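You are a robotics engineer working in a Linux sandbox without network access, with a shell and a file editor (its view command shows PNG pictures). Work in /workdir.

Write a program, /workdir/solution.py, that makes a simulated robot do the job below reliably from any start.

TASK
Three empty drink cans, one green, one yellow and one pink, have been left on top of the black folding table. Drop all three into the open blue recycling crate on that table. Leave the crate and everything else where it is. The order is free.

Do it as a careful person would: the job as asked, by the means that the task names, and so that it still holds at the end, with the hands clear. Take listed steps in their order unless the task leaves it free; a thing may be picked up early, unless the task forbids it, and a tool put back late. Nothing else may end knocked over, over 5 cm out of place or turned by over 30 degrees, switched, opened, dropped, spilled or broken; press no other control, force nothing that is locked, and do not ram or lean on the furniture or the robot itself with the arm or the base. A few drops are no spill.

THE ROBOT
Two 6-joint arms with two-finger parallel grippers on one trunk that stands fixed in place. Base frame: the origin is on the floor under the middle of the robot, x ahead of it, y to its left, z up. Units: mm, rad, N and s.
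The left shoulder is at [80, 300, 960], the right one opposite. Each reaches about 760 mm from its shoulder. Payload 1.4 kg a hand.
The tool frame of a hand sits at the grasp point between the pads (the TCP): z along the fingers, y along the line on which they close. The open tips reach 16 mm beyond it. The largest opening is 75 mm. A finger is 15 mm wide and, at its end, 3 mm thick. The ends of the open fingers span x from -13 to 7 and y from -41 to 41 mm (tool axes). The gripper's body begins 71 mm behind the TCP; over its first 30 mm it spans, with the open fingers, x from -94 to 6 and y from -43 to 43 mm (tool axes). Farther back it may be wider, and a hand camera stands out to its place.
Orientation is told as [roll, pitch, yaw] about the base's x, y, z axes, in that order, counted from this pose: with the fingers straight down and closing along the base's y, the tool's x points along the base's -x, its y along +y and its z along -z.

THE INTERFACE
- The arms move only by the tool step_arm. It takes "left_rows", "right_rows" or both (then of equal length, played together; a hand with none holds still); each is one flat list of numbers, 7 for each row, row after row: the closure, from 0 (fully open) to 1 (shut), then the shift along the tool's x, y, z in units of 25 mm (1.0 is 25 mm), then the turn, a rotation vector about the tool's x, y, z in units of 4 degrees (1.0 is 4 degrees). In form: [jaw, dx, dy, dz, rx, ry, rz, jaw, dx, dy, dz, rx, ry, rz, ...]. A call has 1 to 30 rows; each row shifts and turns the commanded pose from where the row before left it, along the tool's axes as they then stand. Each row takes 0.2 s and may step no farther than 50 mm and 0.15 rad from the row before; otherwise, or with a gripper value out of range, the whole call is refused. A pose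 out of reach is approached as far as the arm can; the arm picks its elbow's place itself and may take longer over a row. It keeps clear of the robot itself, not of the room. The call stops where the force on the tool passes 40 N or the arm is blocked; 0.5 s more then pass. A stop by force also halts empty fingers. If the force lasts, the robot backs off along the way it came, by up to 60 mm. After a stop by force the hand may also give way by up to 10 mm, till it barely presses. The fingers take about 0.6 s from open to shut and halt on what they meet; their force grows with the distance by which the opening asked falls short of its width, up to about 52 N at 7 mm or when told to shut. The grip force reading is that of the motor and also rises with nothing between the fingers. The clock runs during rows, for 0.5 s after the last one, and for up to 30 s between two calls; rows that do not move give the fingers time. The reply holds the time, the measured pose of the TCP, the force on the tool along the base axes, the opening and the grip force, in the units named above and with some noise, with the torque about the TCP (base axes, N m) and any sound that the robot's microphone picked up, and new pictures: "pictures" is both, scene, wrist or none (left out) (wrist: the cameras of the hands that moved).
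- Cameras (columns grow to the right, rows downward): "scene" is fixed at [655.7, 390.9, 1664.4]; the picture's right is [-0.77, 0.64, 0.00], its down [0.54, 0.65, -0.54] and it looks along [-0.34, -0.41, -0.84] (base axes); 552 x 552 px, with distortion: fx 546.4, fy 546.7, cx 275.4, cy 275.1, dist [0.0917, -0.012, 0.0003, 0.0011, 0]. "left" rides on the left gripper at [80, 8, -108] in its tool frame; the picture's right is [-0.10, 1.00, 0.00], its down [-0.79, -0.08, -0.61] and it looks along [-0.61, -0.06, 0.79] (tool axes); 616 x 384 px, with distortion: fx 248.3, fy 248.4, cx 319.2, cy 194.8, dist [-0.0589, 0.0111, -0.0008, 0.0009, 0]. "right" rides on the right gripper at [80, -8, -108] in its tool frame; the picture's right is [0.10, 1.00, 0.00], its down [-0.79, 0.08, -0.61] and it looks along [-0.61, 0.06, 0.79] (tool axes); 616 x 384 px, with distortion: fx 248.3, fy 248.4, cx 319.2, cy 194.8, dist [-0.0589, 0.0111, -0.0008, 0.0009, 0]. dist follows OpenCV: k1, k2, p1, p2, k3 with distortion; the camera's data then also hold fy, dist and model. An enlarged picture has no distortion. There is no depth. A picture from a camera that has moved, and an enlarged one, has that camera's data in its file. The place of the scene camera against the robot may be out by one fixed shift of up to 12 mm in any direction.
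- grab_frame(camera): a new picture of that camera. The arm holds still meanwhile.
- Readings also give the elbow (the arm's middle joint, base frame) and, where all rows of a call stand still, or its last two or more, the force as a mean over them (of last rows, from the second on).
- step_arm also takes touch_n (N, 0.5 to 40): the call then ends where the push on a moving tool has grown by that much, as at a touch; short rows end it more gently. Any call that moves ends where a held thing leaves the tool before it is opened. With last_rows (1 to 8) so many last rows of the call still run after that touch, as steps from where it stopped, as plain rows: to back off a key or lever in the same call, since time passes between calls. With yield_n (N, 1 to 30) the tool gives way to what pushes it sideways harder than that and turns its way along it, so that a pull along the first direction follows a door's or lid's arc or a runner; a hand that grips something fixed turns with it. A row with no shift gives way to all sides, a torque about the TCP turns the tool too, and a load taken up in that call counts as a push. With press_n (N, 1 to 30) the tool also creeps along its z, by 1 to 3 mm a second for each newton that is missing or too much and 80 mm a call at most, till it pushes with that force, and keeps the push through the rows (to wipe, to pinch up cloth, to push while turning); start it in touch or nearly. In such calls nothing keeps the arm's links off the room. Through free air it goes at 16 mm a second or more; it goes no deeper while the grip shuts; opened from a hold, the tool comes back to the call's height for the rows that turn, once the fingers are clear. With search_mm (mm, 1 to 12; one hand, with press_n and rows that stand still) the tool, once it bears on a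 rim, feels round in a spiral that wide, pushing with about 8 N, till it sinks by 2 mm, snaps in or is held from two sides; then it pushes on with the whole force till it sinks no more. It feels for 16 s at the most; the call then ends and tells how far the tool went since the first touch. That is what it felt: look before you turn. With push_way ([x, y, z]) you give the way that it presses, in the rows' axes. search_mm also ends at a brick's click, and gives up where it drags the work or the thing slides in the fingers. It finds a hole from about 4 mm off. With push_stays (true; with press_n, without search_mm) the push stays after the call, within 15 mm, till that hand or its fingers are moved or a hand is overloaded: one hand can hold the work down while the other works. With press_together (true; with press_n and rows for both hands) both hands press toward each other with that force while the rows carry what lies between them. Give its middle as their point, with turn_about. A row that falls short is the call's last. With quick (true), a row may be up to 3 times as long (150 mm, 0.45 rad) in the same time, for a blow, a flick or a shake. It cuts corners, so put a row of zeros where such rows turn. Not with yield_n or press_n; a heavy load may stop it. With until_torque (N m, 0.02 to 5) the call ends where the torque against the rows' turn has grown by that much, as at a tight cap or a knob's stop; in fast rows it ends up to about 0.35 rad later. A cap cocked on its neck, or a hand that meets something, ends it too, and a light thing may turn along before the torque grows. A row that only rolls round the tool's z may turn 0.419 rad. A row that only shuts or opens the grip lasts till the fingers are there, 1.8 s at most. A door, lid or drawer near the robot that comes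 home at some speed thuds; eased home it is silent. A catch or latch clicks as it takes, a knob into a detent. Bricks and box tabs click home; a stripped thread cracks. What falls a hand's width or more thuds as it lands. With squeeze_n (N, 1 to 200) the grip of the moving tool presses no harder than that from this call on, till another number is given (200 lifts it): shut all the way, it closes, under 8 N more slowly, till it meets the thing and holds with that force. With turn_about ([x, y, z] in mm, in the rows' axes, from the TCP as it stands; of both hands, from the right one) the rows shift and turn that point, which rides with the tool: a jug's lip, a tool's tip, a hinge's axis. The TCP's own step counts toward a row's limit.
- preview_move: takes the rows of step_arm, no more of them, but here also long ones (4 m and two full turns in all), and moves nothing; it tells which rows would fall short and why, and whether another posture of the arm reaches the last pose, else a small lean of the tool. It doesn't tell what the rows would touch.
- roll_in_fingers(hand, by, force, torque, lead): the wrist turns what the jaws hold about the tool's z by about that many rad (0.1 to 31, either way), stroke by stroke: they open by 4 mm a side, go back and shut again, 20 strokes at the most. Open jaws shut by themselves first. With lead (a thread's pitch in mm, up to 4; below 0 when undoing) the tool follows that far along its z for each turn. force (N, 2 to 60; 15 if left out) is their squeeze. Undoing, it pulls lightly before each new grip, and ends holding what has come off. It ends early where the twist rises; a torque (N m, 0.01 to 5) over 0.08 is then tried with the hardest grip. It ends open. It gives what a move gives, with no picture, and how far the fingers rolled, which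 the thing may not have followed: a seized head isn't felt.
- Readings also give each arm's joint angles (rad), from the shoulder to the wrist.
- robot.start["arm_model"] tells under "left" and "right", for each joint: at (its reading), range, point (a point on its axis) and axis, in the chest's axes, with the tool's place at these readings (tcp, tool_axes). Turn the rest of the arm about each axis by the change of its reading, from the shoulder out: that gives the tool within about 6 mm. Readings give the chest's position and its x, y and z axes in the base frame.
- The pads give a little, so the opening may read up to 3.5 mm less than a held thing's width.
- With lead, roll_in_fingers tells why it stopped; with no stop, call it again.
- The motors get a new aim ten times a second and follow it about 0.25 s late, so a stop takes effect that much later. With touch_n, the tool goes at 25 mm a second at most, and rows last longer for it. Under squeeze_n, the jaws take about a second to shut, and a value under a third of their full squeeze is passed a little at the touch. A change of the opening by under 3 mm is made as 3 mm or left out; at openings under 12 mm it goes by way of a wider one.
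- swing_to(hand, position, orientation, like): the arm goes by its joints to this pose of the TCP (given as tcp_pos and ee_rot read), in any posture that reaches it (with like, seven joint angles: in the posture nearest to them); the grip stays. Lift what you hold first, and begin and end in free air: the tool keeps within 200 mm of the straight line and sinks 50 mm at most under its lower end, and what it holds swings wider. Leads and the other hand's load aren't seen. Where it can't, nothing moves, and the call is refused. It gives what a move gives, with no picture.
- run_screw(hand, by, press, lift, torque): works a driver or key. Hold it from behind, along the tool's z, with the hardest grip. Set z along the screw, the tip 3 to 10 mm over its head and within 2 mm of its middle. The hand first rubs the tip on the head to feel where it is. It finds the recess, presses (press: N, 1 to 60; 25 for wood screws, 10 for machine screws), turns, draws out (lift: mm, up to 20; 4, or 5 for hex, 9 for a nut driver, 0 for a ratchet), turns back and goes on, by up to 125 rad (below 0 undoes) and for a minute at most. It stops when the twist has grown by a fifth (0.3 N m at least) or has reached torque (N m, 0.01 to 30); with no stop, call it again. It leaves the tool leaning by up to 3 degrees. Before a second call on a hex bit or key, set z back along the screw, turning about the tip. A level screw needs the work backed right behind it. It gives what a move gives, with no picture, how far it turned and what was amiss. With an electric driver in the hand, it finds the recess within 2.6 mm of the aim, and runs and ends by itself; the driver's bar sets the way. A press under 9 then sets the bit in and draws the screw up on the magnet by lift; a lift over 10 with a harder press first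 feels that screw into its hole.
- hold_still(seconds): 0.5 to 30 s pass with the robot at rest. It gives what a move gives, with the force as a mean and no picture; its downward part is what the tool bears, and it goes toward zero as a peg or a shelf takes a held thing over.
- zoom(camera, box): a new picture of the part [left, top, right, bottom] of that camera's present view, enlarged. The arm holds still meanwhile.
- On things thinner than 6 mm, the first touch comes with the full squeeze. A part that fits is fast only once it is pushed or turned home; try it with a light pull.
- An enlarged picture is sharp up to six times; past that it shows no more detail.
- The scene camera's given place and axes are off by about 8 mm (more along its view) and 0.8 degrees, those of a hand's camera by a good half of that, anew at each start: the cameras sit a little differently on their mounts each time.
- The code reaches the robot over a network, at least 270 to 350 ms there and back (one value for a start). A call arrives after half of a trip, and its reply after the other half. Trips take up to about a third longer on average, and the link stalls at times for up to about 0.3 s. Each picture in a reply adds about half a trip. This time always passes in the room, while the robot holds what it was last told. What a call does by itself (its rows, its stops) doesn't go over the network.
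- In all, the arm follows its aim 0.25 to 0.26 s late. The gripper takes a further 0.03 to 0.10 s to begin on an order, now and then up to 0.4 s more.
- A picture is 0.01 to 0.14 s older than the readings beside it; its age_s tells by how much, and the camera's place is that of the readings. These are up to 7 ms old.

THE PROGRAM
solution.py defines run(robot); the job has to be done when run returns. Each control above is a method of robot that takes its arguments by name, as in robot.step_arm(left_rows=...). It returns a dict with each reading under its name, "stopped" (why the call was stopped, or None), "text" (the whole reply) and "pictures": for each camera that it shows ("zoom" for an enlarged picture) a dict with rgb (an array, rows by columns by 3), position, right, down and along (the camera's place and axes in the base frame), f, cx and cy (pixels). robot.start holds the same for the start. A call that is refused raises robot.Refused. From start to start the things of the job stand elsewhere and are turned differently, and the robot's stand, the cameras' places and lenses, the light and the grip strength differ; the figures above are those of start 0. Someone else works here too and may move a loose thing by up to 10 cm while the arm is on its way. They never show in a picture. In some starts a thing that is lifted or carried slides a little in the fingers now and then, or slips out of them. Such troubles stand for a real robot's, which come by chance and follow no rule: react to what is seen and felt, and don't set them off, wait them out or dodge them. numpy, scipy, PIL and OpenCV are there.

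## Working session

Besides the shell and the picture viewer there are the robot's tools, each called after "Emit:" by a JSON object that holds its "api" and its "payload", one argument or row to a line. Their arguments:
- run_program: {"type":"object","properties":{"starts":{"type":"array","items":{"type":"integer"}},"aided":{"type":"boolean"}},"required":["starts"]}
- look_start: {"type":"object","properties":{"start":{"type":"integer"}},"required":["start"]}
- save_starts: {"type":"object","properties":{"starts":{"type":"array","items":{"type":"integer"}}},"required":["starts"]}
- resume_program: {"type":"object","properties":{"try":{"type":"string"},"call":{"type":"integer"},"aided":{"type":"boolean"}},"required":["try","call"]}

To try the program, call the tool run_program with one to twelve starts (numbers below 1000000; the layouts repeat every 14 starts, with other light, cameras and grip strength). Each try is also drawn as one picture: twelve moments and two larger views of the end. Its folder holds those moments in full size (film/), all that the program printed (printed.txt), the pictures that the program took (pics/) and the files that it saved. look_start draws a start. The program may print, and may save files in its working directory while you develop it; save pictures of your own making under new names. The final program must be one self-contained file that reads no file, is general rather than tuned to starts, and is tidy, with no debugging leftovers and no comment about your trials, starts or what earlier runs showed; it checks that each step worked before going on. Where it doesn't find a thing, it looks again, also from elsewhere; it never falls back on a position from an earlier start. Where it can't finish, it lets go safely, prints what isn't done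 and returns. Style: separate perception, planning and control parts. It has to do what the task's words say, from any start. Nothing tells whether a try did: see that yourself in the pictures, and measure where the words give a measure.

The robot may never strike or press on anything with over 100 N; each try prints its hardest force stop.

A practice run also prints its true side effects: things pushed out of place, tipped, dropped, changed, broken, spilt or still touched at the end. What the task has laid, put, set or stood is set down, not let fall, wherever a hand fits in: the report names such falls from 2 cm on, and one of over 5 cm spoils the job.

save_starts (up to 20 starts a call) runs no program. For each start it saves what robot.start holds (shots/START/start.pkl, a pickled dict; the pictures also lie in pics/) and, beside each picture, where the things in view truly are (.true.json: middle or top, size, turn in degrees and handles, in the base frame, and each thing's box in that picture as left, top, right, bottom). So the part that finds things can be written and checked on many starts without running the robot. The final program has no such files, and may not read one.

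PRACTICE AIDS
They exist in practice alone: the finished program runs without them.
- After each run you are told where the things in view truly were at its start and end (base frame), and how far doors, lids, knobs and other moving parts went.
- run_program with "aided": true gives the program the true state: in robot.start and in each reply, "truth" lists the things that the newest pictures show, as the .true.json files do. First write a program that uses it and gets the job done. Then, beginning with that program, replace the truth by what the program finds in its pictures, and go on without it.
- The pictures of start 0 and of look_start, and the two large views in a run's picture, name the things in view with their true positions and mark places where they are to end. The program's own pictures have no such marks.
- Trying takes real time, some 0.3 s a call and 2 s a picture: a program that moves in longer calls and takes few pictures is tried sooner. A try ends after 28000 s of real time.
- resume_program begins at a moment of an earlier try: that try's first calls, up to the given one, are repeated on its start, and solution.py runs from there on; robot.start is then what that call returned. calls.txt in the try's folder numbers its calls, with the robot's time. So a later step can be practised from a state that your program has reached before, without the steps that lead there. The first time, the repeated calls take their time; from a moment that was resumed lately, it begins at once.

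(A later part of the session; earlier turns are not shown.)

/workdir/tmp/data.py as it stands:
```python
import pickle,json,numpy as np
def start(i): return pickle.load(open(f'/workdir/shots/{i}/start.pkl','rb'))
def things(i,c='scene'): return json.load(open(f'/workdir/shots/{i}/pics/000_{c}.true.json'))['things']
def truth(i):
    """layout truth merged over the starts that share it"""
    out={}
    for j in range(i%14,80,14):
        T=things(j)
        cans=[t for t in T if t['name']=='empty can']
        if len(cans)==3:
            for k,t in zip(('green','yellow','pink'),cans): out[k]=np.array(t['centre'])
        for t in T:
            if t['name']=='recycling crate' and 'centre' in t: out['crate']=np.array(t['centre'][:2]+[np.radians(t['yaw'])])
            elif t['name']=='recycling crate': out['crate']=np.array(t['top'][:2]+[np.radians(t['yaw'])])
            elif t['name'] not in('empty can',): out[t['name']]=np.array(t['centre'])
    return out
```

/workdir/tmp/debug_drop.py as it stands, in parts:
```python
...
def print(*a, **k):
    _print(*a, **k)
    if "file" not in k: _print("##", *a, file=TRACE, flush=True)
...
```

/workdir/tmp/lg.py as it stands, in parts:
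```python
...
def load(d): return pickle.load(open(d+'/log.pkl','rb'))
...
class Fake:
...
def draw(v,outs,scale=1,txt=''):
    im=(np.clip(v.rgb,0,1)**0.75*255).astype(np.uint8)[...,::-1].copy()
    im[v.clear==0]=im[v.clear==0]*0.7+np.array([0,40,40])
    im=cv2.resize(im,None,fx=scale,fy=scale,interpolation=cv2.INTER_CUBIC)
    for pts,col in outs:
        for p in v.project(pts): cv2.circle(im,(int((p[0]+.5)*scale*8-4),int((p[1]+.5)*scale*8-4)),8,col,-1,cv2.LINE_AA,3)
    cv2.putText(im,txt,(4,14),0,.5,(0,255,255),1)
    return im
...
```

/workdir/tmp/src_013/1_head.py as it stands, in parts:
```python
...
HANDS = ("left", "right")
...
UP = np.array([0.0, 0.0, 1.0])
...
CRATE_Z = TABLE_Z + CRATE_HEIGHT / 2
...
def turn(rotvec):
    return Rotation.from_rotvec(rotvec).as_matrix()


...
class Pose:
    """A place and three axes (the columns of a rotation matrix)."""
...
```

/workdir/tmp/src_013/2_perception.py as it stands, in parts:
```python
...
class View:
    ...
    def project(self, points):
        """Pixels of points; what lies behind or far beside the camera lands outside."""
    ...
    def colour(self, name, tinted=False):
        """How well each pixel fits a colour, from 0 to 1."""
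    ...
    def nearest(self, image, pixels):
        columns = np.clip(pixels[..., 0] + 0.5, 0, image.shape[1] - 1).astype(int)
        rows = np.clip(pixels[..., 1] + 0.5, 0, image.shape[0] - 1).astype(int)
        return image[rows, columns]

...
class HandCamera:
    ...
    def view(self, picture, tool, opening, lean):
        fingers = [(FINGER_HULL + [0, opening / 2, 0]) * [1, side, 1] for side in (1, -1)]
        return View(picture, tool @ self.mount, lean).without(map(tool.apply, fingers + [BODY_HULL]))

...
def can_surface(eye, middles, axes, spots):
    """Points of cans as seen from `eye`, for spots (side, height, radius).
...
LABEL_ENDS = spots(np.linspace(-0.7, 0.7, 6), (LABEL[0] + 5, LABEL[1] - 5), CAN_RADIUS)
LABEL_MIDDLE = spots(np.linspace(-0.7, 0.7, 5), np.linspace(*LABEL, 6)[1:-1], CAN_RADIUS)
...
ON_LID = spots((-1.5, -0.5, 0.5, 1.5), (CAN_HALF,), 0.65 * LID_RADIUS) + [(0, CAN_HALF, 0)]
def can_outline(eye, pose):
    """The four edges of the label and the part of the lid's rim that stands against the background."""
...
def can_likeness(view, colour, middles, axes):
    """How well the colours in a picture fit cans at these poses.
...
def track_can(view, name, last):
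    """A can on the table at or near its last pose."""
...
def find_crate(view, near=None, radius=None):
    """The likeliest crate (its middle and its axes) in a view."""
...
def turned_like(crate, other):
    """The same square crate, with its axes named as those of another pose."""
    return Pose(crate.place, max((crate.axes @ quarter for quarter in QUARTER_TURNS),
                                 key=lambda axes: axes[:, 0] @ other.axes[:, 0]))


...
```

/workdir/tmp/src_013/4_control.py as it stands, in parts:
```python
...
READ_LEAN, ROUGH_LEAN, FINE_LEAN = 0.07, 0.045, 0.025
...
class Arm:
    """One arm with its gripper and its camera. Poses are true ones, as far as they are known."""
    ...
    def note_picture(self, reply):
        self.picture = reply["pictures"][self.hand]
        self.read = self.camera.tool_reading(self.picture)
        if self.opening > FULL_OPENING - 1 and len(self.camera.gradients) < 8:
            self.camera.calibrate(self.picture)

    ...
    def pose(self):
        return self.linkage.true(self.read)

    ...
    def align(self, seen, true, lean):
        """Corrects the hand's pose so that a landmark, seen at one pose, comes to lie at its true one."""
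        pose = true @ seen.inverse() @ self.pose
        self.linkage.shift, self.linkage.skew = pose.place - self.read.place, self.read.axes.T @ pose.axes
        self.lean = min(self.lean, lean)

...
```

```bash
cd /workdir && ls runs/016_start205/pics | grep png | head -90 | tr '\n' ' '; echo; ls runs/016_start209/pics | grep png | tr '\n' ' '; echo; cat runs/016_start209/calls.txt | tail -32 | tr '\n' ';'; echo; ls runs/016_start209/film; cat tmp/lg.py
```

```text
000_left.png 000_right.png 000_scene.png 003_scene.png 004_left.png 005_right.png 008_right.png 010_right.png 012_right.png 015_right.png 018_right.png 025_right.png 026_scene.png 031_scene.png 036_scene.png 037_left.png 038_right.png 041_left.png 043_left.png 045_left.png 048_scene.png 049_left.png 050_right.png 053_left.png 057_right.png 061_left.png 065_right.png 069_left.png 073_right.png 077_left.png 081_right.png 084_left.png 088_right.png 092_right.png 094_right.png 097_right.png 100_right.png 102_right.png 106_right.png 109_right.png 115_right.png 116_scene.png 121_scene.png 125_scene.png 126_left.png 127_right.png 129_left.png 133_right.png 136_left.png 140_right.png 143_left.png 147_right.png 150_left.png 154_right.png 157_left.png 160_right.png 164_left.png 166_left.png 168_left.png 170_scene.png 171_left.png 172_right.png 174_left.png 177_right.png 181_left.png 184_right.png 188_left.png 191_right.png 194_left.png 198_right.png 201_left.png 204_right.png 208_left.png 210_left.png 212_left.png 214_scene.png 215_left.png 216_right.png 218_left.png 221_right.png 225_left.png 228_right.png 231_left.png 235_right.png 238_left.png 241_right.png 244_left.png 248_right.png 251_left.png 253_left.png 
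000_left.png 000_right.png 000_scene.png 003_scene.png 004_left.png 005_right.png 008_right.png 010_right.png 014_right.png 016_right.png 019_right.png 022_right.png 028_right.png 029_scene.png 033_scene.png 038_scene.png 039_left.png 040_right.png 043_left.png 046_left.png 051_left.png 056_left.png 060_left.png 067_left.png 068_scene.png 072_scene.png 077_scene.png 078_left.png 079_right.png 082_right.png 084_right.png 086_right.png 088_right.png 092_right.png 094_right.png 101_right.png 102_scene.png 106_scene.png 110_scene.png 111_left.png 112_right.png 
61 103.2 s step_arm;62 103.6 s grab_frame;63 104.1 s grab_frame;64 104.6 s grab_frame;65 111.3 s step_arm;66 111.7 s grab_frame;67 113.1 s step_arm;68 113.4 s grab_frame;69 115.2 s step_arm;70 115.6 s grab_frame;71 117.0 s step_arm;72 117.3 s grab_frame;73 119.4 s step_arm;74 120.6 s step_arm;75 120.9 s grab_frame;76 122.7 s step_arm;77 123.0 s grab_frame;78 125.1 s step_arm;79 127.3 s step_arm;80 128.5 s step_arm;81 132.8 s step_arm;82 133.1 s grab_frame;83 133.7 s grab_frame;84 136.6 s step_arm;85 141.6 s step_arm;86 141.9 s grab_frame;87 143.6 s step_arm;88 145.5 s step_arm;89 148.9 s step_arm;90 149.2 s grab_frame;91 149.7 s grab_frame;92 150.2 s grab_frame;
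00_0s.png
01_18s.png
02_36s.png
03_45s.png
04_52s.png
05_70s.png
06_87s.png
07_97s.png
08_111s.png
09_125s.png
10_142s.png
11_151s.png
import pickle,glob,sys,time,re,numpy as np,cv2
exec(compile(''.join(open(f).read() for f in sorted(glob.glob('/workdir/src/[1-5]_*.py'))),'src','exec'))
from data import truth as layout
np.set_printoptions(precision=1,suppress=True,linewidth=200)
def load(d): return pickle.load(open(d+'/log.pkl','rb'))
def rd(r,h): return Pose(np.array(r[h+'_tcp_pos']),Rotation.from_euler('xyz',r[h+'_ee_rot']).as_matrix()@DOWN_AXES)
class Fake:
    def __init__(s,start): s.start=start
def shots(d):
    """yields call number, camera, arm (or None), picture, truth, and the fits made on it"""
    L=load(d);arms={h:Arm(Fake(L[0][2]),h) for h in HANDS};n=0;out=[]
    for name,kw,r in L[1:]:
        if name=='fit':
            continue
        n+=1
        if name=='grab_frame':
            c=kw['camera'];fits=[k for m,k,_ in L if m=='fit' and n<=k['n']<=n+2]
            if c!='scene': arms[c].note_picture(r)
            yield n,c,arms.get(c),r['pictures'][c],r.get('truth'),fits
        else:
            for a in arms.values(): a.note(r)
def draw(v,outs,scale=1,txt=''):
    im=(np.clip(v.rgb,0,1)**0.75*255).astype(np.uint8)[...,::-1].copy()
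    im[v.clear==0]=im[v.clear==0]*0.7+np.array([0,40,40])
    im=cv2.resize(im,None,fx=scale,fy=scale,interpolation=cv2.INTER_CUBIC)
    for pts,col in outs:
        for p in v.project(pts): cv2.circle(im,(int((p[0]+.5)*scale*8-4),int((p[1]+.5)*scale*8-4)),8,col,-1,cv2.LINE_AA,3)
    cv2.putText(im,txt,(4,14),0,.5,(0,255,255),1)
    return im
def sheet(ims,out,cols):
    h=max(i.shape[0] for i in ims);w=max(i.shape[1] for i in ims)
    W=np.zeros((h*((len(ims)+cols-1)//cols),w*cols,3),np.uint8)
    for j,i in enumerate(ims): W[h*(j//cols):h*(j//cols)+i.shape[0],w*(j%cols):w*(j%cols)+i.shape[1]]=i
    cv2.imwrite(out,W)
def runs(pat): return sorted(glob.glob('/workdir/runs/'+pat),key=lambda d:(d.split('/')[-1][:3],int(d.split('start')[1])))
```

View /workdir/runs/016_start205/film.png

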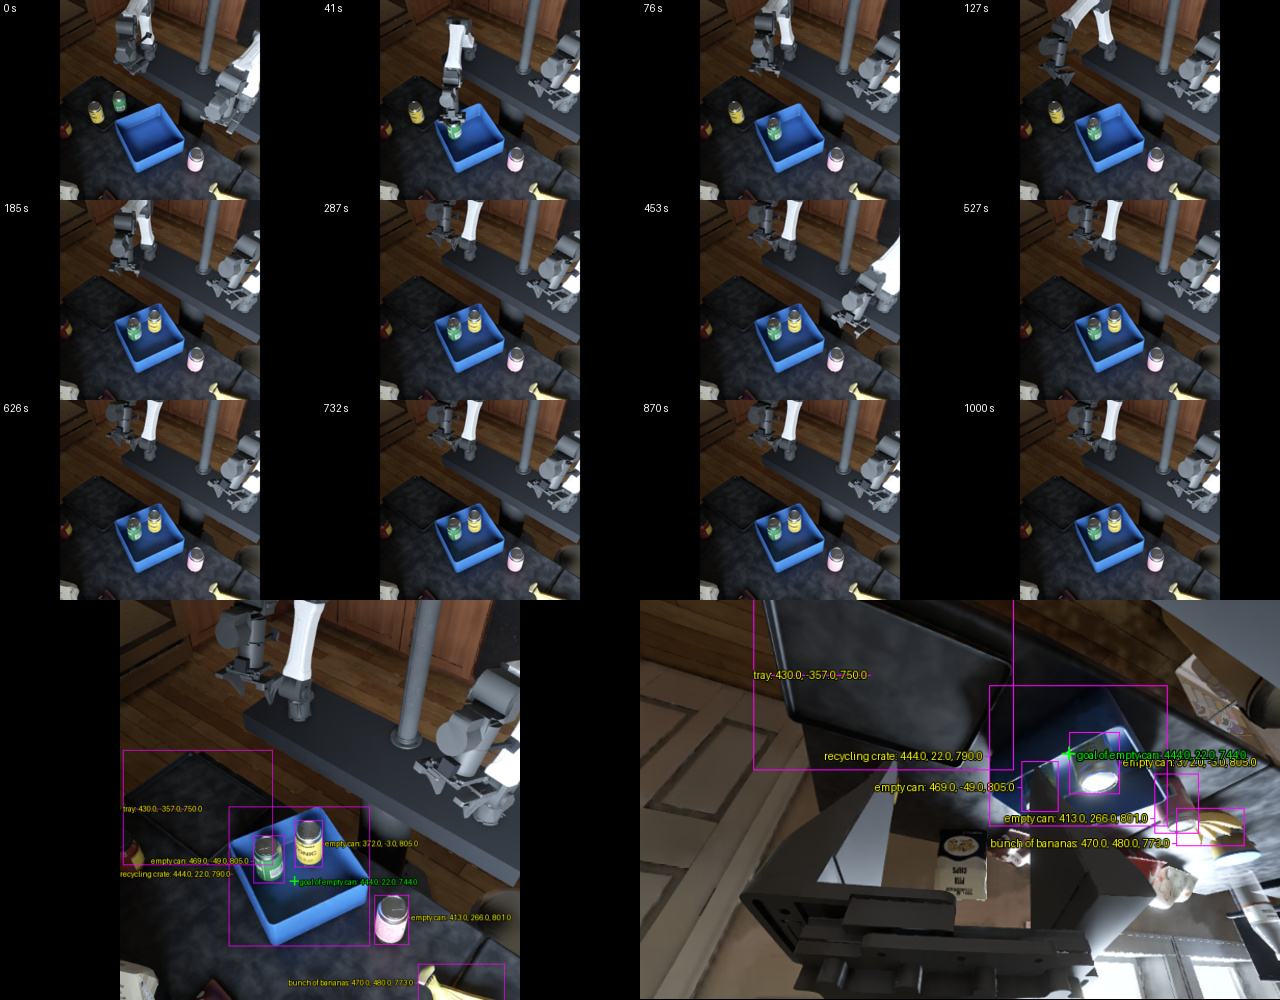

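View /workdir/runs/016_start209/film.png

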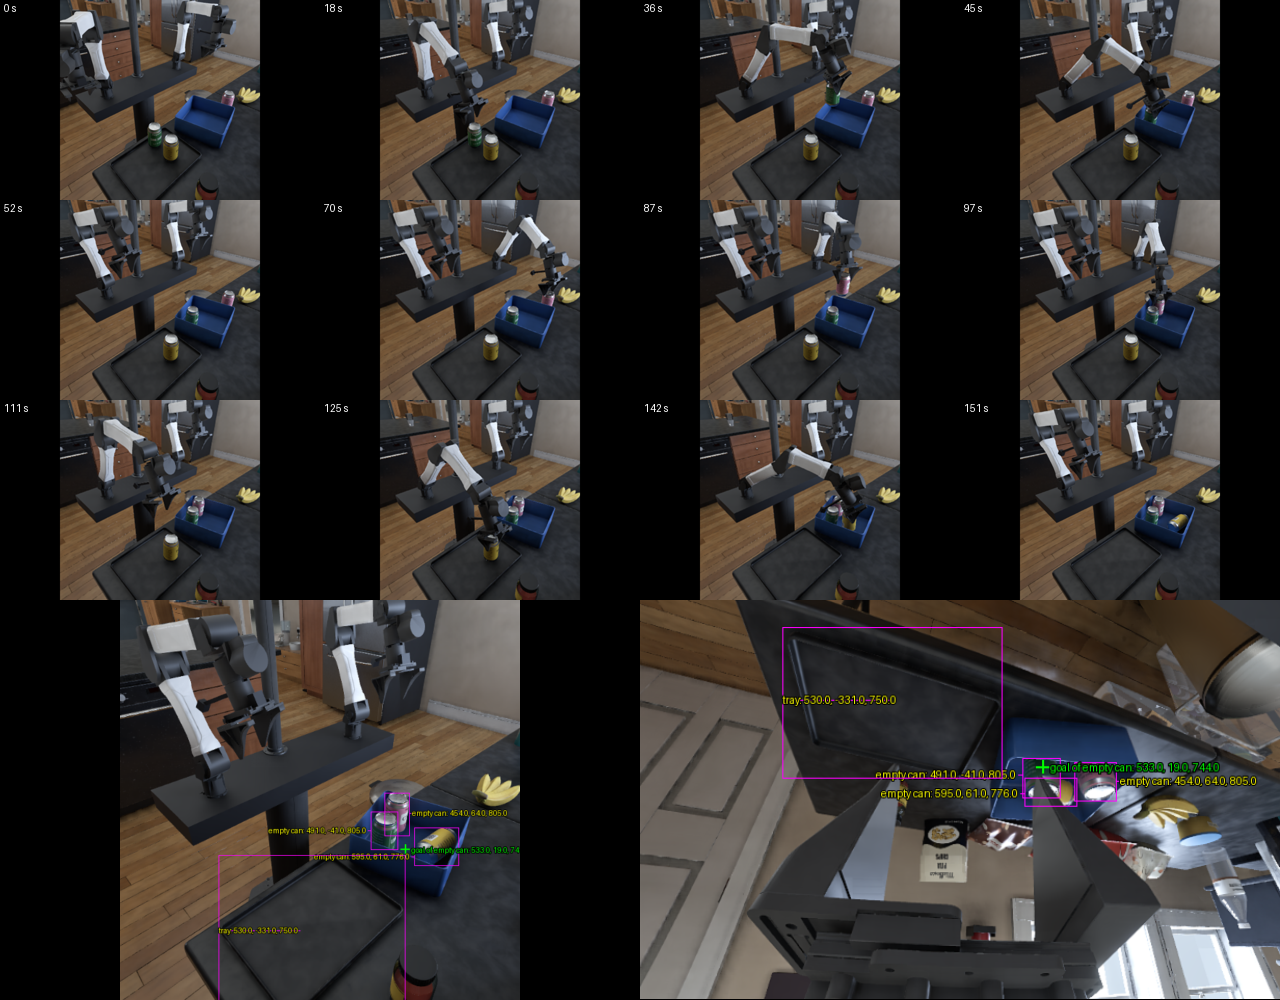

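```bash
cd /workdir && python - <<'EOF'
from PIL import Image, ImageDraw
d='runs/016_start205/pics/'
names=['004_left','041_left','045_left','053_left','069_left','077_left']
W,H=616,384
sheet=Image.new('RGB',(W*2,H*3))
for i,n in enumerate(names):
    im=Image.open(d+n+'.png').convert('RGB'); ImageDraw.Draw(im).text((5,5),n,fill=(255,0,255))
    sheet.paste(im,((i%2)*W,(i//2)*H))
sheet.save('tmp/o.png')
EOF
cat runs/016_start205/pics/041_left.json; ls runs/016_start205/pics | head -12; cat tmp/data.py; ls tmp
```

```text
{"position": [209.7, 276.2, 1032.6], "right": [0.2091, 0.9767, 0.0462], "down": [0.3836, -0.1254, 0.915], "along": [0.8995, -0.1737, -0.4009], "f": 248.3, "cx": 319.2, "cy": 194.8, "fy": 248.4, "dist": [-0.0589, 0.0111, -0.0008, 0.0009, 0], "model": "radial", "age_s": 0.04}000_left.json
000_left.png
000_right.json
000_right.png
000_scene.json
000_scene.png
003_scene.json
003_scene.png
004_left.json
004_left.png
005_right.json
005_right.png
import pickle,json,numpy as np
def start(i): return pickle.load(open(f'/workdir/shots/{i}/start.pkl','rb'))
def things(i,c='scene'): return json.load(open(f'/workdir/shots/{i}/pics/000_{c}.true.json'))['things']
def truth(i):
    """layout truth merged over the starts that share it"""
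    out={}
    for j in range(i%14,80,14):
        T=things(j)
        cans=[t for t in T if t['name']=='empty can']
        if len(cans)==3:
            for k,t in zip(('green','yellow','pink'),cans): out[k]=np.array(t['centre'])
        for t in T:
            if t['name']=='recycling crate' and 'centre' in t: out['crate']=np.array(t['centre'][:2]+[np.radians(t['yaw'])])
            elif t['name']=='recycling crate': out['crate']=np.array(t['top'][:2]+[np.radians(t['yaw'])])
            elif t['name'] not in('empty can',): out[t['name']]=np.array(t['centre'])
    return out
a.png
b.png
canviews.pkl
data.py
debug.py
debug_drop.py
drop.py
ev.py
fing.py
fing2.py
fit.pkl
g_left.png
g_right.png
h.png
hv.pkl
hv.py
hv2.py
jar.py
kin.py
lg.py
look_t.py
m0.png
m1.png
m2.png
m3.png
mont.py
o.png
pink_left.png
pink_scene.png
place_err.py
plan_n.py
plan_t.py
rp.pkl
rp.py
sc.py
sets.pkl
src_010
src_011
src_013
stats.py
sub.py
sv.pkl
sv.py
sv2.py
t1.py
t2.py
t3.py
t4.py
t5.py
u1.py
u2.py
u3.py
u4.py
v1.py
v2.py
v3.py
v4.py
v5.py
```

View /workdir/tmp/o.png

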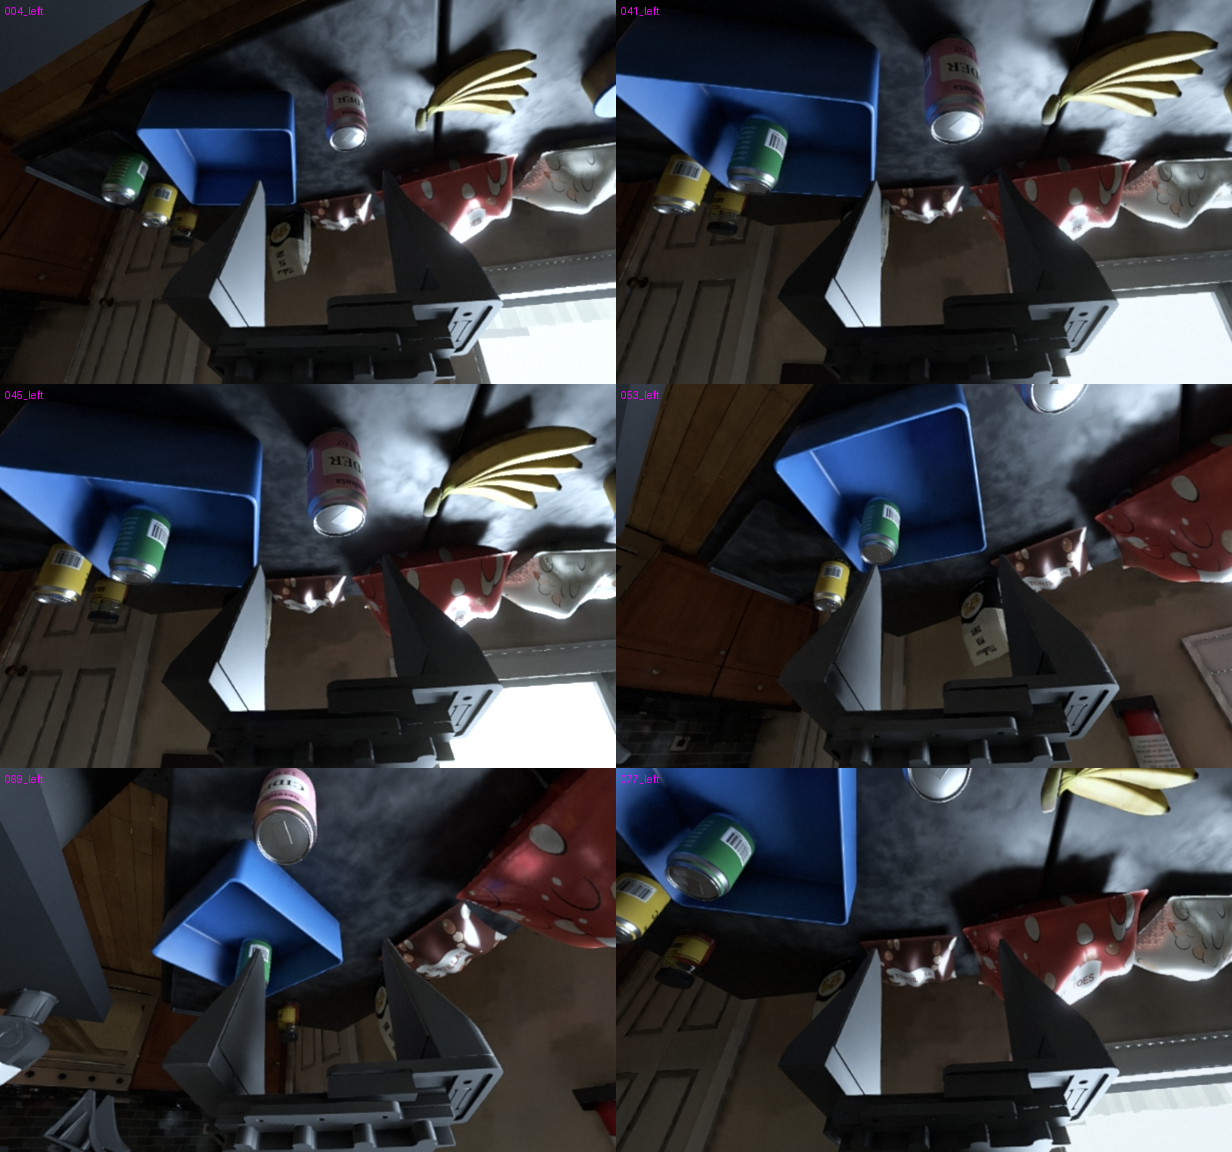

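Emit:
{"api": "save_starts", "payload": {
  "starts": [205,209]
}}

```text
shots/205: start.pkl, pics/000_scene.true.json, pics/000_right.true.json, pics/000_left.true.json
shots/209: start.pkl, pics/000_scene.true.json, pics/000_right.true.json, pics/000_left.true.json
```

```bash
cd /workdir/tmp && cat > pr.py <<'EOF'
"""pictures of a clean run (png + json)"""
from lg import *
import json,os
from PIL import Image
def pic(d,name):
    p=json.load(open(f'{d}/pics/{name}.json'))
    p['rgb']=np.array(Image.open(f'{d}/pics/{name}.png').convert('RGB'))
    for k in ('position','right','down','along'): p[k]=np.array(p[k])
    return p
def names(d,cam=''): return sorted(f[:-4] for f in os.listdir(d+'/pics') if f.endswith(cam+'.png'))
def arms_of(d):
    n=int(d.split('start')[1]); st=pickle.load(open(f'/workdir/shots/{n}/start.pkl','rb'))
    return {h:Arm(Fake(st),h) for h in HANDS}
def show(arm,p,opening=74.9):
    arm.opening=opening; arm.note_picture({'pictures':{arm.hand:p}}); return arm.view()
EOF
cat > w1.py <<'EOF'
from pr import *
d='/workdir/runs/016_start205';A=arms_of(d);T=layout(205);print(T)
arm=A['left'];crate=Pose(np.r_[T['crate'][:2],CRATE_Z],turn(UP*T['crate'][2]))
v=show(arm,pic(d,'004_left'));s=find_crate(v,crate.place,90);print('crate',s.quality);arm.align(turned_like(s.pose,crate),crate,ROUGH_LEAN)
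ims=[]
for n in ['004_left','041_left','043_left','045_left','164_left']:
    v=show(arm,pic(d,n));last=Pose(T['pink'],np.eye(3))
    s=track_can(v,'pink',last);c=v.colour('pink')
    print(n,round(s.quality,2),s.pose.place-last.place,s.pose.z*57.3,'like',can_likeness(v,c,s.pose.place,s.pose.z))
    for nm,sp in (('ends',LABEL_ENDS),('mid',LABEL_MIDDLE),('lid',ON_LID)):
        px=v.project(can_surface(v.camera.place,s.pose.place,s.pose.z,sp)[0])
        if n=='041_left': print(nm,np.c_[v.nearest(v.hsv,px)*[1,100,100],v.nearest(c,px)*100,v.nearest(v.pale,px)*100].round().astype(int).tolist())
    u=v.project(s.pose.place).astype(int)
    im=draw(v,[(can_outline(v.camera.place,s.pose)[0],(0,255,0))],3)
    box=np.s_[max(0,(u[1]-70)*3):(u[1]+70)*3,(u[0]-50)*3:(u[0]+50)*3]
    ims.append(np.vstack([im[box],cv2.resize(np.dstack([v.pale*255*0.5,v.pale*255*0.5,c*255]).astype(np.uint8),None,fx=3,fy=3)[box]]))
sheet(ims,'o.png',5)
EOF
echo ok
```

```text
ok
```

```bash
cd /workdir/tmp && python w1.py
```

```text
{'green': array([ 392., -226.,  805.]), 'yellow': array([ 515., -267.,  805.]), 'pink': array([413., 266., 801.]), 'crate': array([444. ,  22. ,   2.7]), 'bunch of bananas': array([470., 480., 773.]), 'tray': array([ 430., -357.,  750.]), 'jar': array([ 670., -337.,  800.])}
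crate 0.7441445699081711
004_left 0.43 [-2.3  0.7  0.4] [ 0.5 -0.8 57.3] like 0.41013355261653833
041_left 0.29 [  6.1   0.4 -10.4] [ 2.6 -0.1 57.2] like 0.2965296392518849
ends [[324, 24, 28, 100, 63], [326, 26, 38, 100, 59], [342, 37, 18, 45, 0], [339, 30, 21, 89, 14], [350, 45, 16, 21, 0], [345, 34, 21, 91, 3], [348, 49, 14, 0, 0], [346, 39, 19, 62, 0], [316, 42, 13, 0, 0], [303, 32, 21, 82, 8], [250, 41, 17, 0, 0], [256, 43, 28, 0, 0]]
mid [[323, 27, 30, 100, 55], [198, 9, 41, 0, 100], [195, 10, 35, 0, 100], [321, 23, 36, 100, 83], [342, 40, 14, 6, 0], [49, 7, 23, 0, 51], [71, 5, 19, 0, 29], [343, 34, 20, 69, 1], [348, 47, 17, 41, 0], [32, 14, 21, 0, 41], [39, 15, 11, 0, 0], [350, 37, 19, 60, 0], [323, 44, 16, 20, 0], [316, 39, 18, 56, 0], [315, 38, 19, 64, 0], [316, 37, 20, 71, 0], [224, 46, 26, 0, 0], [222, 50, 28, 0, 0], [256, 44, 27, 0, 0], [256, 45, 28, 0, 0]]
lid [[181, 3, 100, 0, 100], [201, 10, 99, 0, 100], [210, 18, 42, 0, 100], [211, 18, 44, 0, 100], [207, 16, 86, 0, 100]]
043_left 0.39 [  6.5   1.8 -10.9] [ 3.1 -0.2 57.2] like 0.38586787230415
045_left 0.41 [ 5.5  2.  -9.3] [ 2.9 -0.  57.2] like 0.40233416988594195
164_left 0.26 [  6.5   1.9 -10.4] [ 2.6 -0.4 57.2] like 0.26304168249879556
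```

View /workdir/tmp/o.png

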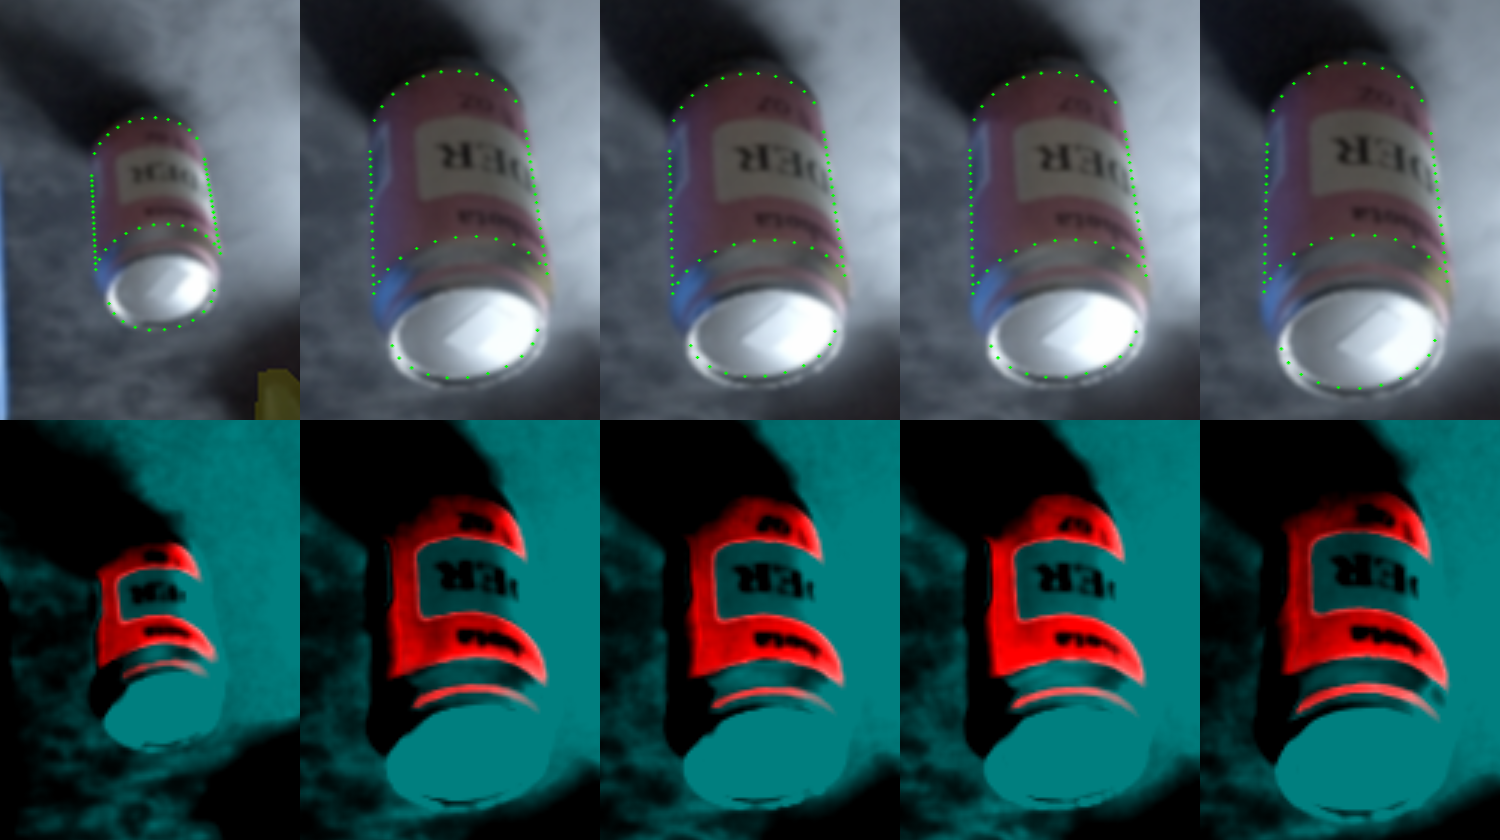

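Emit:
{"api": "save_starts", "payload": {
  "starts": [300,301,302,303,304,305,306,307,308,309,310,311,312,313,314,315,316,317,318,319]
}}

```text
shots/300: start.pkl, pics/000_scene.true.json, pics/000_right.true.json, pics/000_left.true.json
shots/301: start.pkl, pics/000_scene.true.json, pics/000_right.true.json, pics/000_left.true.json
shots/302: start.pkl, pics/000_scene.true.json, pics/000_right.true.json, pics/000_left.true.json
shots/303: start.pkl, pics/000_scene.true.json, pics/000_right.true.json, pics/000_left.true.json
shots/304: start.pkl, pics/000_scene.true.json, pics/000_right.true.json, pics/000_left.true.json
shots/305: start.pkl, pics/000_scene.true.json, pics/000_right.true.json, pics/000_left.true.json
shots/306: start.pkl, pics/000_scene.true.json, pics/000_right.true.json, pics/000_left.true.json
shots/307: start.pkl, pics/000_scene.true.json, pics/000_right.true.json, pics/000_left.true.json
shots/308: start.pkl, pics/000_scene.true.json, pics/000_right.true.json, pics/000_left.true.json
shots/309: start.pkl, pics/000_scene.true.json, pics/000_right.true.json, pics/000_left.true.json
shots/310: start.pkl, pics/000_scene.true.json, pics/000_right.true.json, pics/000_left.true.json
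shots/311: start.pkl, pics/000_scene.true.json, pics/000_right.true.json, pics/000_left.true.json
shots/312: start.pkl, pics/000_scene.true.json, pics/000_right.true.json, pics/000_left.true.json
shots/313: start.pkl, pics/000_scene.true.json, pics/000_right.true.json, pics/000_left.true.json
shots/314: start.pkl, pics/000_scene.true.json, pics/000_right.true.json, pics/000_left.true.json
shots/315: start.pkl, pics/000_scene.true.json, pics/000_right.true.json, pics/000_left.true.json
shots/316: start.pkl, pics/000_scene.true.json, pics/000_right.true.json, pics/000_left.true.json
shots/317: start.pkl, pics/000_scene.true.json, pics/000_right.true.json, pics/000_left.true.json
shots/318: start.pkl, pics/000_scene.true.json, pics/000_right.true.json, pics/000_left.true.json
shots/319: start.pkl, pics/000_scene.true.json, pics/000_right.true.json, pics/000_left.true.json
```

Emit:
{"api": "save_starts", "payload": {
  "starts": [320,321,322,323,324,325,326,327,328,329,330,331,332,333,334,335,336,337,338,339]
}}

```text
shots/320: start.pkl, pics/000_scene.true.json, pics/000_right.true.json, pics/000_left.true.json
shots/321: start.pkl, pics/000_scene.true.json, pics/000_right.true.json, pics/000_left.true.json
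shots/322: start.pkl, pics/000_scene.true.json, pics/000_right.true.json, pics/000_left.true.json
shots/323: start.pkl, pics/000_scene.true.json, pics/000_right.true.json, pics/000_left.true.json
shots/324: start.pkl, pics/000_scene.true.json, pics/000_right.true.json, pics/000_left.true.json
shots/325: start.pkl, pics/000_scene.true.json, pics/000_right.true.json, pics/000_left.true.json
shots/326: start.pkl, pics/000_scene.true.json, pics/000_right.true.json, pics/000_left.true.json
shots/327: start.pkl, pics/000_scene.true.json, pics/000_right.true.json, pics/000_left.true.json
shots/328: start.pkl, pics/000_scene.true.json, pics/000_right.true.json, pics/000_left.true.json
shots/329: start.pkl, pics/000_scene.true.json, pics/000_right.true.json, pics/000_left.true.json
shots/330: start.pkl, pics/000_scene.true.json, pics/000_right.true.json, pics/000_left.true.json
shots/331: start.pkl, pics/000_scene.true.json, pics/000_right.true.json, pics/000_left.true.json
shots/332: start.pkl, pics/000_scene.true.json, pics/000_right.true.json, pics/000_left.true.json
shots/333: start.pkl, pics/000_scene.true.json, pics/000_right.true.json, pics/000_left.true.json
shots/334: start.pkl, pics/000_scene.true.json, pics/000_right.true.json, pics/000_left.true.json
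shots/335: start.pkl, pics/000_scene.true.json, pics/000_right.true.json, pics/000_left.true.json
shots/336: start.pkl, pics/000_scene.true.json, pics/000_right.true.json, pics/000_left.true.json
shots/337: start.pkl, pics/000_scene.true.json, pics/000_right.true.json, pics/000_left.true.json
shots/338: start.pkl, pics/000_scene.true.json, pics/000_right.true.json, pics/000_left.true.json
shots/339: start.pkl, pics/000_scene.true.json, pics/000_right.true.json, pics/000_left.true.json
```

Emit:
{"api": "save_starts", "payload": {
  "starts": [340,341,342,343,344,345,346,347,348,349,350,351,352,353,354,355,356,357,358,359]
}}

```text
shots/340: start.pkl, pics/000_scene.true.json, pics/000_right.true.json, pics/000_left.true.json
shots/341: start.pkl, pics/000_scene.true.json, pics/000_right.true.json, pics/000_left.true.json
shots/342: start.pkl, pics/000_scene.true.json, pics/000_right.true.json, pics/000_left.true.json
shots/343: start.pkl, pics/000_scene.true.json, pics/000_right.true.json, pics/000_left.true.json
shots/344: start.pkl, pics/000_scene.true.json, pics/000_right.true.json, pics/000_left.true.json
shots/345: start.pkl, pics/000_scene.true.json, pics/000_right.true.json, pics/000_left.true.json
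shots/346: start.pkl, pics/000_scene.true.json, pics/000_right.true.json, pics/000_left.true.json
shots/347: start.pkl, pics/000_scene.true.json, pics/000_right.true.json, pics/000_left.true.json
shots/348: start.pkl, pics/000_scene.true.json, pics/000_right.true.json, pics/000_left.true.json
shots/349: start.pkl, pics/000_scene.true.json, pics/000_right.true.json, pics/000_left.true.json
shots/350: start.pkl, pics/000_scene.true.json, pics/000_right.true.json, pics/000_left.true.json
shots/351: start.pkl, pics/000_scene.true.json, pics/000_right.true.json, pics/000_left.true.json
shots/352: start.pkl, pics/000_scene.true.json, pics/000_right.true.json, pics/000_left.true.json
shots/353: start.pkl, pics/000_scene.true.json, pics/000_right.true.json, pics/000_left.true.json
shots/354: start.pkl, pics/000_scene.true.json, pics/000_right.true.json, pics/000_left.true.json
shots/355: start.pkl, pics/000_scene.true.json, pics/000_right.true.json, pics/000_left.true.json
shots/356: start.pkl, pics/000_scene.true.json, pics/000_right.true.json, pics/000_left.true.json
shots/357: start.pkl, pics/000_scene.true.json, pics/000_right.true.json, pics/000_left.true.json
shots/358: start.pkl, pics/000_scene.true.json, pics/000_right.true.json, pics/000_left.true.json
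shots/359: start.pkl, pics/000_scene.true.json, pics/000_right.true.json, pics/000_left.true.json
```

Emit:
{"api": "save_starts", "payload": {
  "starts": [360,361,362,363,364,365,366,367,368,369,370,371,372,373,374,375,376,377,378,379]
}}

```text
shots/360: start.pkl, pics/000_scene.true.json, pics/000_right.true.json, pics/000_left.true.json
shots/361: start.pkl, pics/000_scene.true.json, pics/000_right.true.json, pics/000_left.true.json
shots/362: start.pkl, pics/000_scene.true.json, pics/000_right.true.json, pics/000_left.true.json
shots/363: start.pkl, pics/000_scene.true.json, pics/000_right.true.json, pics/000_left.true.json
shots/364: start.pkl, pics/000_scene.true.json, pics/000_right.true.json, pics/000_left.true.json
shots/365: start.pkl, pics/000_scene.true.json, pics/000_right.true.json, pics/000_left.true.json
shots/366: start.pkl, pics/000_scene.true.json, pics/000_right.true.json, pics/000_left.true.json
shots/367: start.pkl, pics/000_scene.true.json, pics/000_right.true.json, pics/000_left.true.json
shots/368: start.pkl, pics/000_scene.true.json, pics/000_right.true.json, pics/000_left.true.json
shots/369: start.pkl, pics/000_scene.true.json, pics/000_right.true.json, pics/000_left.true.json
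shots/370: start.pkl, pics/000_scene.true.json, pics/000_right.true.json, pics/000_left.true.json
shots/371: start.pkl, pics/000_scene.true.json, pics/000_right.true.json, pics/000_left.true.json
shots/372: start.pkl, pics/000_scene.true.json, pics/000_right.true.json, pics/000_left.true.json
shots/373: start.pkl, pics/000_scene.true.json, pics/000_right.true.json, pics/000_left.true.json
shots/374: start.pkl, pics/000_scene.true.json, pics/000_right.true.json, pics/000_left.true.json
shots/375: start.pkl, pics/000_scene.true.json, pics/000_right.true.json, pics/000_left.true.json
shots/376: start.pkl, pics/000_scene.true.json, pics/000_right.true.json, pics/000_left.true.json
shots/377: start.pkl, pics/000_scene.true.json, pics/000_right.true.json, pics/000_left.true.json
shots/378: start.pkl, pics/000_scene.true.json, pics/000_right.true.json, pics/000_left.true.json
shots/379: start.pkl, pics/000_scene.true.json, pics/000_right.true.json, pics/000_left.true.json
```

Emit:
{"api": "save_starts", "payload": {
  "starts": [380,381,382,383,384,385,386,387,388,389,390,391,392,393,394,395,396,397,398,399]
}}

```text
shots/380: start.pkl, pics/000_scene.true.json, pics/000_right.true.json, pics/000_left.true.json
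shots/381: start.pkl, pics/000_scene.true.json, pics/000_right.true.json, pics/000_left.true.json
shots/382: start.pkl, pics/000_scene.true.json, pics/000_right.true.json, pics/000_left.true.json
shots/383: start.pkl, pics/000_scene.true.json, pics/000_right.true.json, pics/000_left.true.json
shots/384: start.pkl, pics/000_scene.true.json, pics/000_right.true.json, pics/000_left.true.json
shots/385: start.pkl, pics/000_scene.true.json, pics/000_right.true.json, pics/000_left.true.json
shots/386: start.pkl, pics/000_scene.true.json, pics/000_right.true.json, pics/000_left.true.json
shots/387: start.pkl, pics/000_scene.true.json, pics/000_right.true.json, pics/000_left.true.json
shots/388: start.pkl, pics/000_scene.true.json, pics/000_right.true.json, pics/000_left.true.json
shots/389: start.pkl, pics/000_scene.true.json, pics/000_right.true.json, pics/000_left.true.json
shots/390: start.pkl, pics/000_scene.true.json, pics/000_right.true.json, pics/000_left.true.json
shots/391: start.pkl, pics/000_scene.true.json, pics/000_right.true.json, pics/000_left.true.json
shots/392: start.pkl, pics/000_scene.true.json, pics/000_right.true.json, pics/000_left.true.json
shots/393: start.pkl, pics/000_scene.true.json, pics/000_right.true.json, pics/000_left.true.json
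shots/394: start.pkl, pics/000_scene.true.json, pics/000_right.true.json, pics/000_left.true.json
shots/395: start.pkl, pics/000_scene.true.json, pics/000_right.true.json, pics/000_left.true.json
shots/396: start.pkl, pics/000_scene.true.json, pics/000_right.true.json, pics/000_left.true.json
shots/397: start.pkl, pics/000_scene.true.json, pics/000_right.true.json, pics/000_left.true.json
shots/398: start.pkl, pics/000_scene.true.json, pics/000_right.true.json, pics/000_left.true.json
shots/399: start.pkl, pics/000_scene.true.json, pics/000_right.true.json, pics/000_left.true.json
```

Emit:
{"api": "save_starts", "payload": {
  "starts": [400,401,402,403,404,405,406,407,408,409,410,411,412,413,414,415,416,417,418,419]
}}

```text
shots/400: start.pkl, pics/000_scene.true.json, pics/000_right.true.json, pics/000_left.true.json
shots/401: start.pkl, pics/000_scene.true.json, pics/000_right.true.json, pics/000_left.true.json
shots/402: start.pkl, pics/000_scene.true.json, pics/000_right.true.json, pics/000_left.true.json
shots/403: start.pkl, pics/000_scene.true.json, pics/000_right.true.json, pics/000_left.true.json
shots/404: start.pkl, pics/000_scene.true.json, pics/000_right.true.json, pics/000_left.true.json
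shots/405: start.pkl, pics/000_scene.true.json, pics/000_right.true.json, pics/000_left.true.json
shots/406: start.pkl, pics/000_scene.true.json, pics/000_right.true.json, pics/000_left.true.json
shots/407: start.pkl, pics/000_scene.true.json, pics/000_right.true.json, pics/000_left.true.json
shots/408: start.pkl, pics/000_scene.true.json, pics/000_right.true.json, pics/000_left.true.json
shots/409: start.pkl, pics/000_scene.true.json, pics/000_right.true.json, pics/000_left.true.json
shots/410: start.pkl, pics/000_scene.true.json, pics/000_right.true.json, pics/000_left.true.json
shots/411: start.pkl, pics/000_scene.true.json, pics/000_right.true.json, pics/000_left.true.json
shots/412: start.pkl, pics/000_scene.true.json, pics/000_right.true.json, pics/000_left.true.json
shots/413: start.pkl, pics/000_scene.true.json, pics/000_right.true.json, pics/000_left.true.json
shots/414: start.pkl, pics/000_scene.true.json, pics/000_right.true.json, pics/000_left.true.json
shots/415: start.pkl, pics/000_scene.true.json, pics/000_right.true.json, pics/000_left.true.json
shots/416: start.pkl, pics/000_scene.true.json, pics/000_right.true.json, pics/000_left.true.json
shots/417: start.pkl, pics/000_scene.true.json, pics/000_right.true.json, pics/000_left.true.json
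shots/418: start.pkl, pics/000_scene.true.json, pics/000_right.true.json, pics/000_left.true.json
shots/419: start.pkl, pics/000_scene.true.json, pics/000_right.true.json, pics/000_left.true.json
```

```bash
cd /workdir/tmp && cat sv.py && cat sv2.py | head -40 && cat ../shots/205/pics/000_left.true.json | head -40
```

```text
from lg import *
import multiprocessing as mp
cv2.setNumThreads(1)
def replay(d):
    i=int(d.split('start')[1]);T=layout(i);out=[]
    L=[l for l in load(d) if l[0]!='fit']
    ns=[n for n in range(2,len(L)) if [L[k][1].get('camera') for k in (n-2,n-1,n)]==['scene','left','right']][:4]
    views=[];cans=[]
    for n,c,arm,pic,tr,fits in shots(d):
        k=[m for m in ns if m-2<=n<=m]
        if not k: continue
        if c=='scene':
            views=[View(pic)];crate=on_table(find_crate(views[0]));cans=[np.array(t['centre']) for t in tr if t['name']=='empty can'];sc=Scene(crate)
        elif views:
            arm.lean=READ_LEAN;s=find_crate(arm.view(),crate.place,90)
            if s.quality>.4: arm.align(turned_like(s.pose,crate),crate,ROUGH_LEAN)
            views.append(arm.view())
        if n==k[0] and len(views)==3:
            for name in COLOURS:
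                outs=[c for c in cans if not sc.in_crate(Pose(c,np.eye(3))) and np.linalg.norm(c-T[name])<110 and all(np.linalg.norm(c-T[o])>8 for o in COLOURS if o!=name)]
                row=dict(d=d[-11:],n=n,name=name,out=bool(outs),area=[round(float(label_in_crate(v,name,crate))) for v in views],true=[0,0,0],fs=[0,0,0],fl=[0,0,0],ins=[0,0,0])
                for j,v in enumerate(views):
                    for s in can_sightings(v,v.colour(name)):
                        if sc.in_crate(s.pose): continue
                        key='true' if outs and np.linalg.norm(s.pose.place-outs[0])<45 and stands(s.pose) else 'fs' if stands(s.pose) else 'fl'
                        if key=='fl' and outs and np.linalg.norm(s.pose.place-outs[0])<120: continue
                        row[key][j]=max(row[key][j],round(float(s.quality),2))
                    row['ins'][j]=max([0]+[round(float(s.quality),2) for s in sightings_in_crate(v,name,crate) if sc.in_crate(s.pose)])
                out.append(row)
    return out
if __name__=='__main__':
    ds=[d for p in sys.argv[1:] for d in runs(p)]
    with mp.Pool(2) as P: S=sum(P.map(replay,ds),[])
    pickle.dump(S,open('sv.pkl','wb'))
    for name in COLOURS:
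        for o in (True,False):
            R=[r for r in S if r['name']==name and r['out']==o]
            print(name,'outside' if o else 'inside',len(R))
            for k in ('area','true','fs','fl','ins'):
                A=np.array([r[k] for r in R],float);A=np.c_[A,A.max(1)]
                print('   ',k,[np.percentile(A[:,j],[0,10,50,90,100]).round(2).tolist() for j in (0,3)])
from lg import *
import multiprocessing as mp
cv2.setNumThreads(1)
def replay(d):
    L=[l for l in load(d) if l[0]!='fit'];out={h:[] for h in HANDS}
    ns=[n for n in range(2,len(L)) if [L[k][1].get('camera') for k in (n-2,n-1,n)]==['scene','left','right']][:4]
    for n,c,arm,pic,tr,fits in shots(d):
        if not [m for m in ns if m-2<=n<=m]: continue
        if c=='scene': crate=on_table(find_crate(View(pic)))
        else:
            if out[c]: arm.lean=FINE_LEAN
            s=find_crate(arm.view(),crate.place,90)
            arm.align(turned_like(s.pose,crate),crate,ROUGH_LEAN)
            out[c].append(np.r_[s.quality,arm.linkage.shift,np.degrees(rotvec(arm.linkage.skew))])
    return [(d[-11:],h,np.array(v)) for h,v in out.items()]
with mp.Pool(2) as P: S=sum(P.map(replay,runs('009_*')+runs('010_*')),[])
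for h in HANDS:
    D=np.vstack([np.c_[v[1:,0],np.linalg.norm(v[1:,1:4]-v[0,1:4],axis=1),np.linalg.norm(v[1:,4:]-v[0,4:],axis=1)] for d,k,v in S if k==h])
    print(h,np.percentile(D,[0,10,50,90,100],axis=0).T.round(2).tolist())
{"time_s": 0.0, "things": [{"name": "empty can", "centre": [392.0, -226.0, 805.0], "size": [66.0, 66.0, 122.0], "yaw": 17.0, "tilt": 0, "foot_top_z": [744.0, 866.0], "box": [-5, 143, 53, 207]}, {"name": "recycling crate", "top": [444.0, 22.0, 744.0], "size": [230.0, 230.0], "yaw": 157.0}, {"name": "empty can", "centre": [515.0, -267.0, 805.0], "size": [66.0, 66.0, 122.0], "yaw": 94.0, "tilt": 0, "foot_top_z": [744.0, 866.0], "box": [-5, 199, 76, 263]}, {"name": "empty can", "centre": [413.0, 266.0, 801.0], "size": [66.0, 66.0, 122.0], "yaw": -138.0, "tilt": 0, "foot_top_z": [740.0, 862.0], "box": [273, 130, 319, 200]}, {"name": "recycling crate", "centre": [444.0, 22.0, 790.0], "size": [250.0, 250.0, 100.0], "yaw": 157.0, "tilt": 0, "foot_top_z": [740.0, 840.0], "box": [40, 82, 249, 259]}, {"name": "bunch of bananas", "centre": [470.0, 480.0, 773.0], "size": [180.0, 123.0, 66.0], "yaw": -90.0, "tilt": 0, "foot_top_z": [740.0, 806.0], "box": [367, 141, 478, 205]}, {"name": "tray", "centre": [430.0, -357.0, 750.0], "size": [340.0, 250.0, 20.0], "yaw": -90.0, "tilt": 0, "foot_top_z": [740.0, 760.0], "box": [-5, 108, 79, 231]}]}
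```

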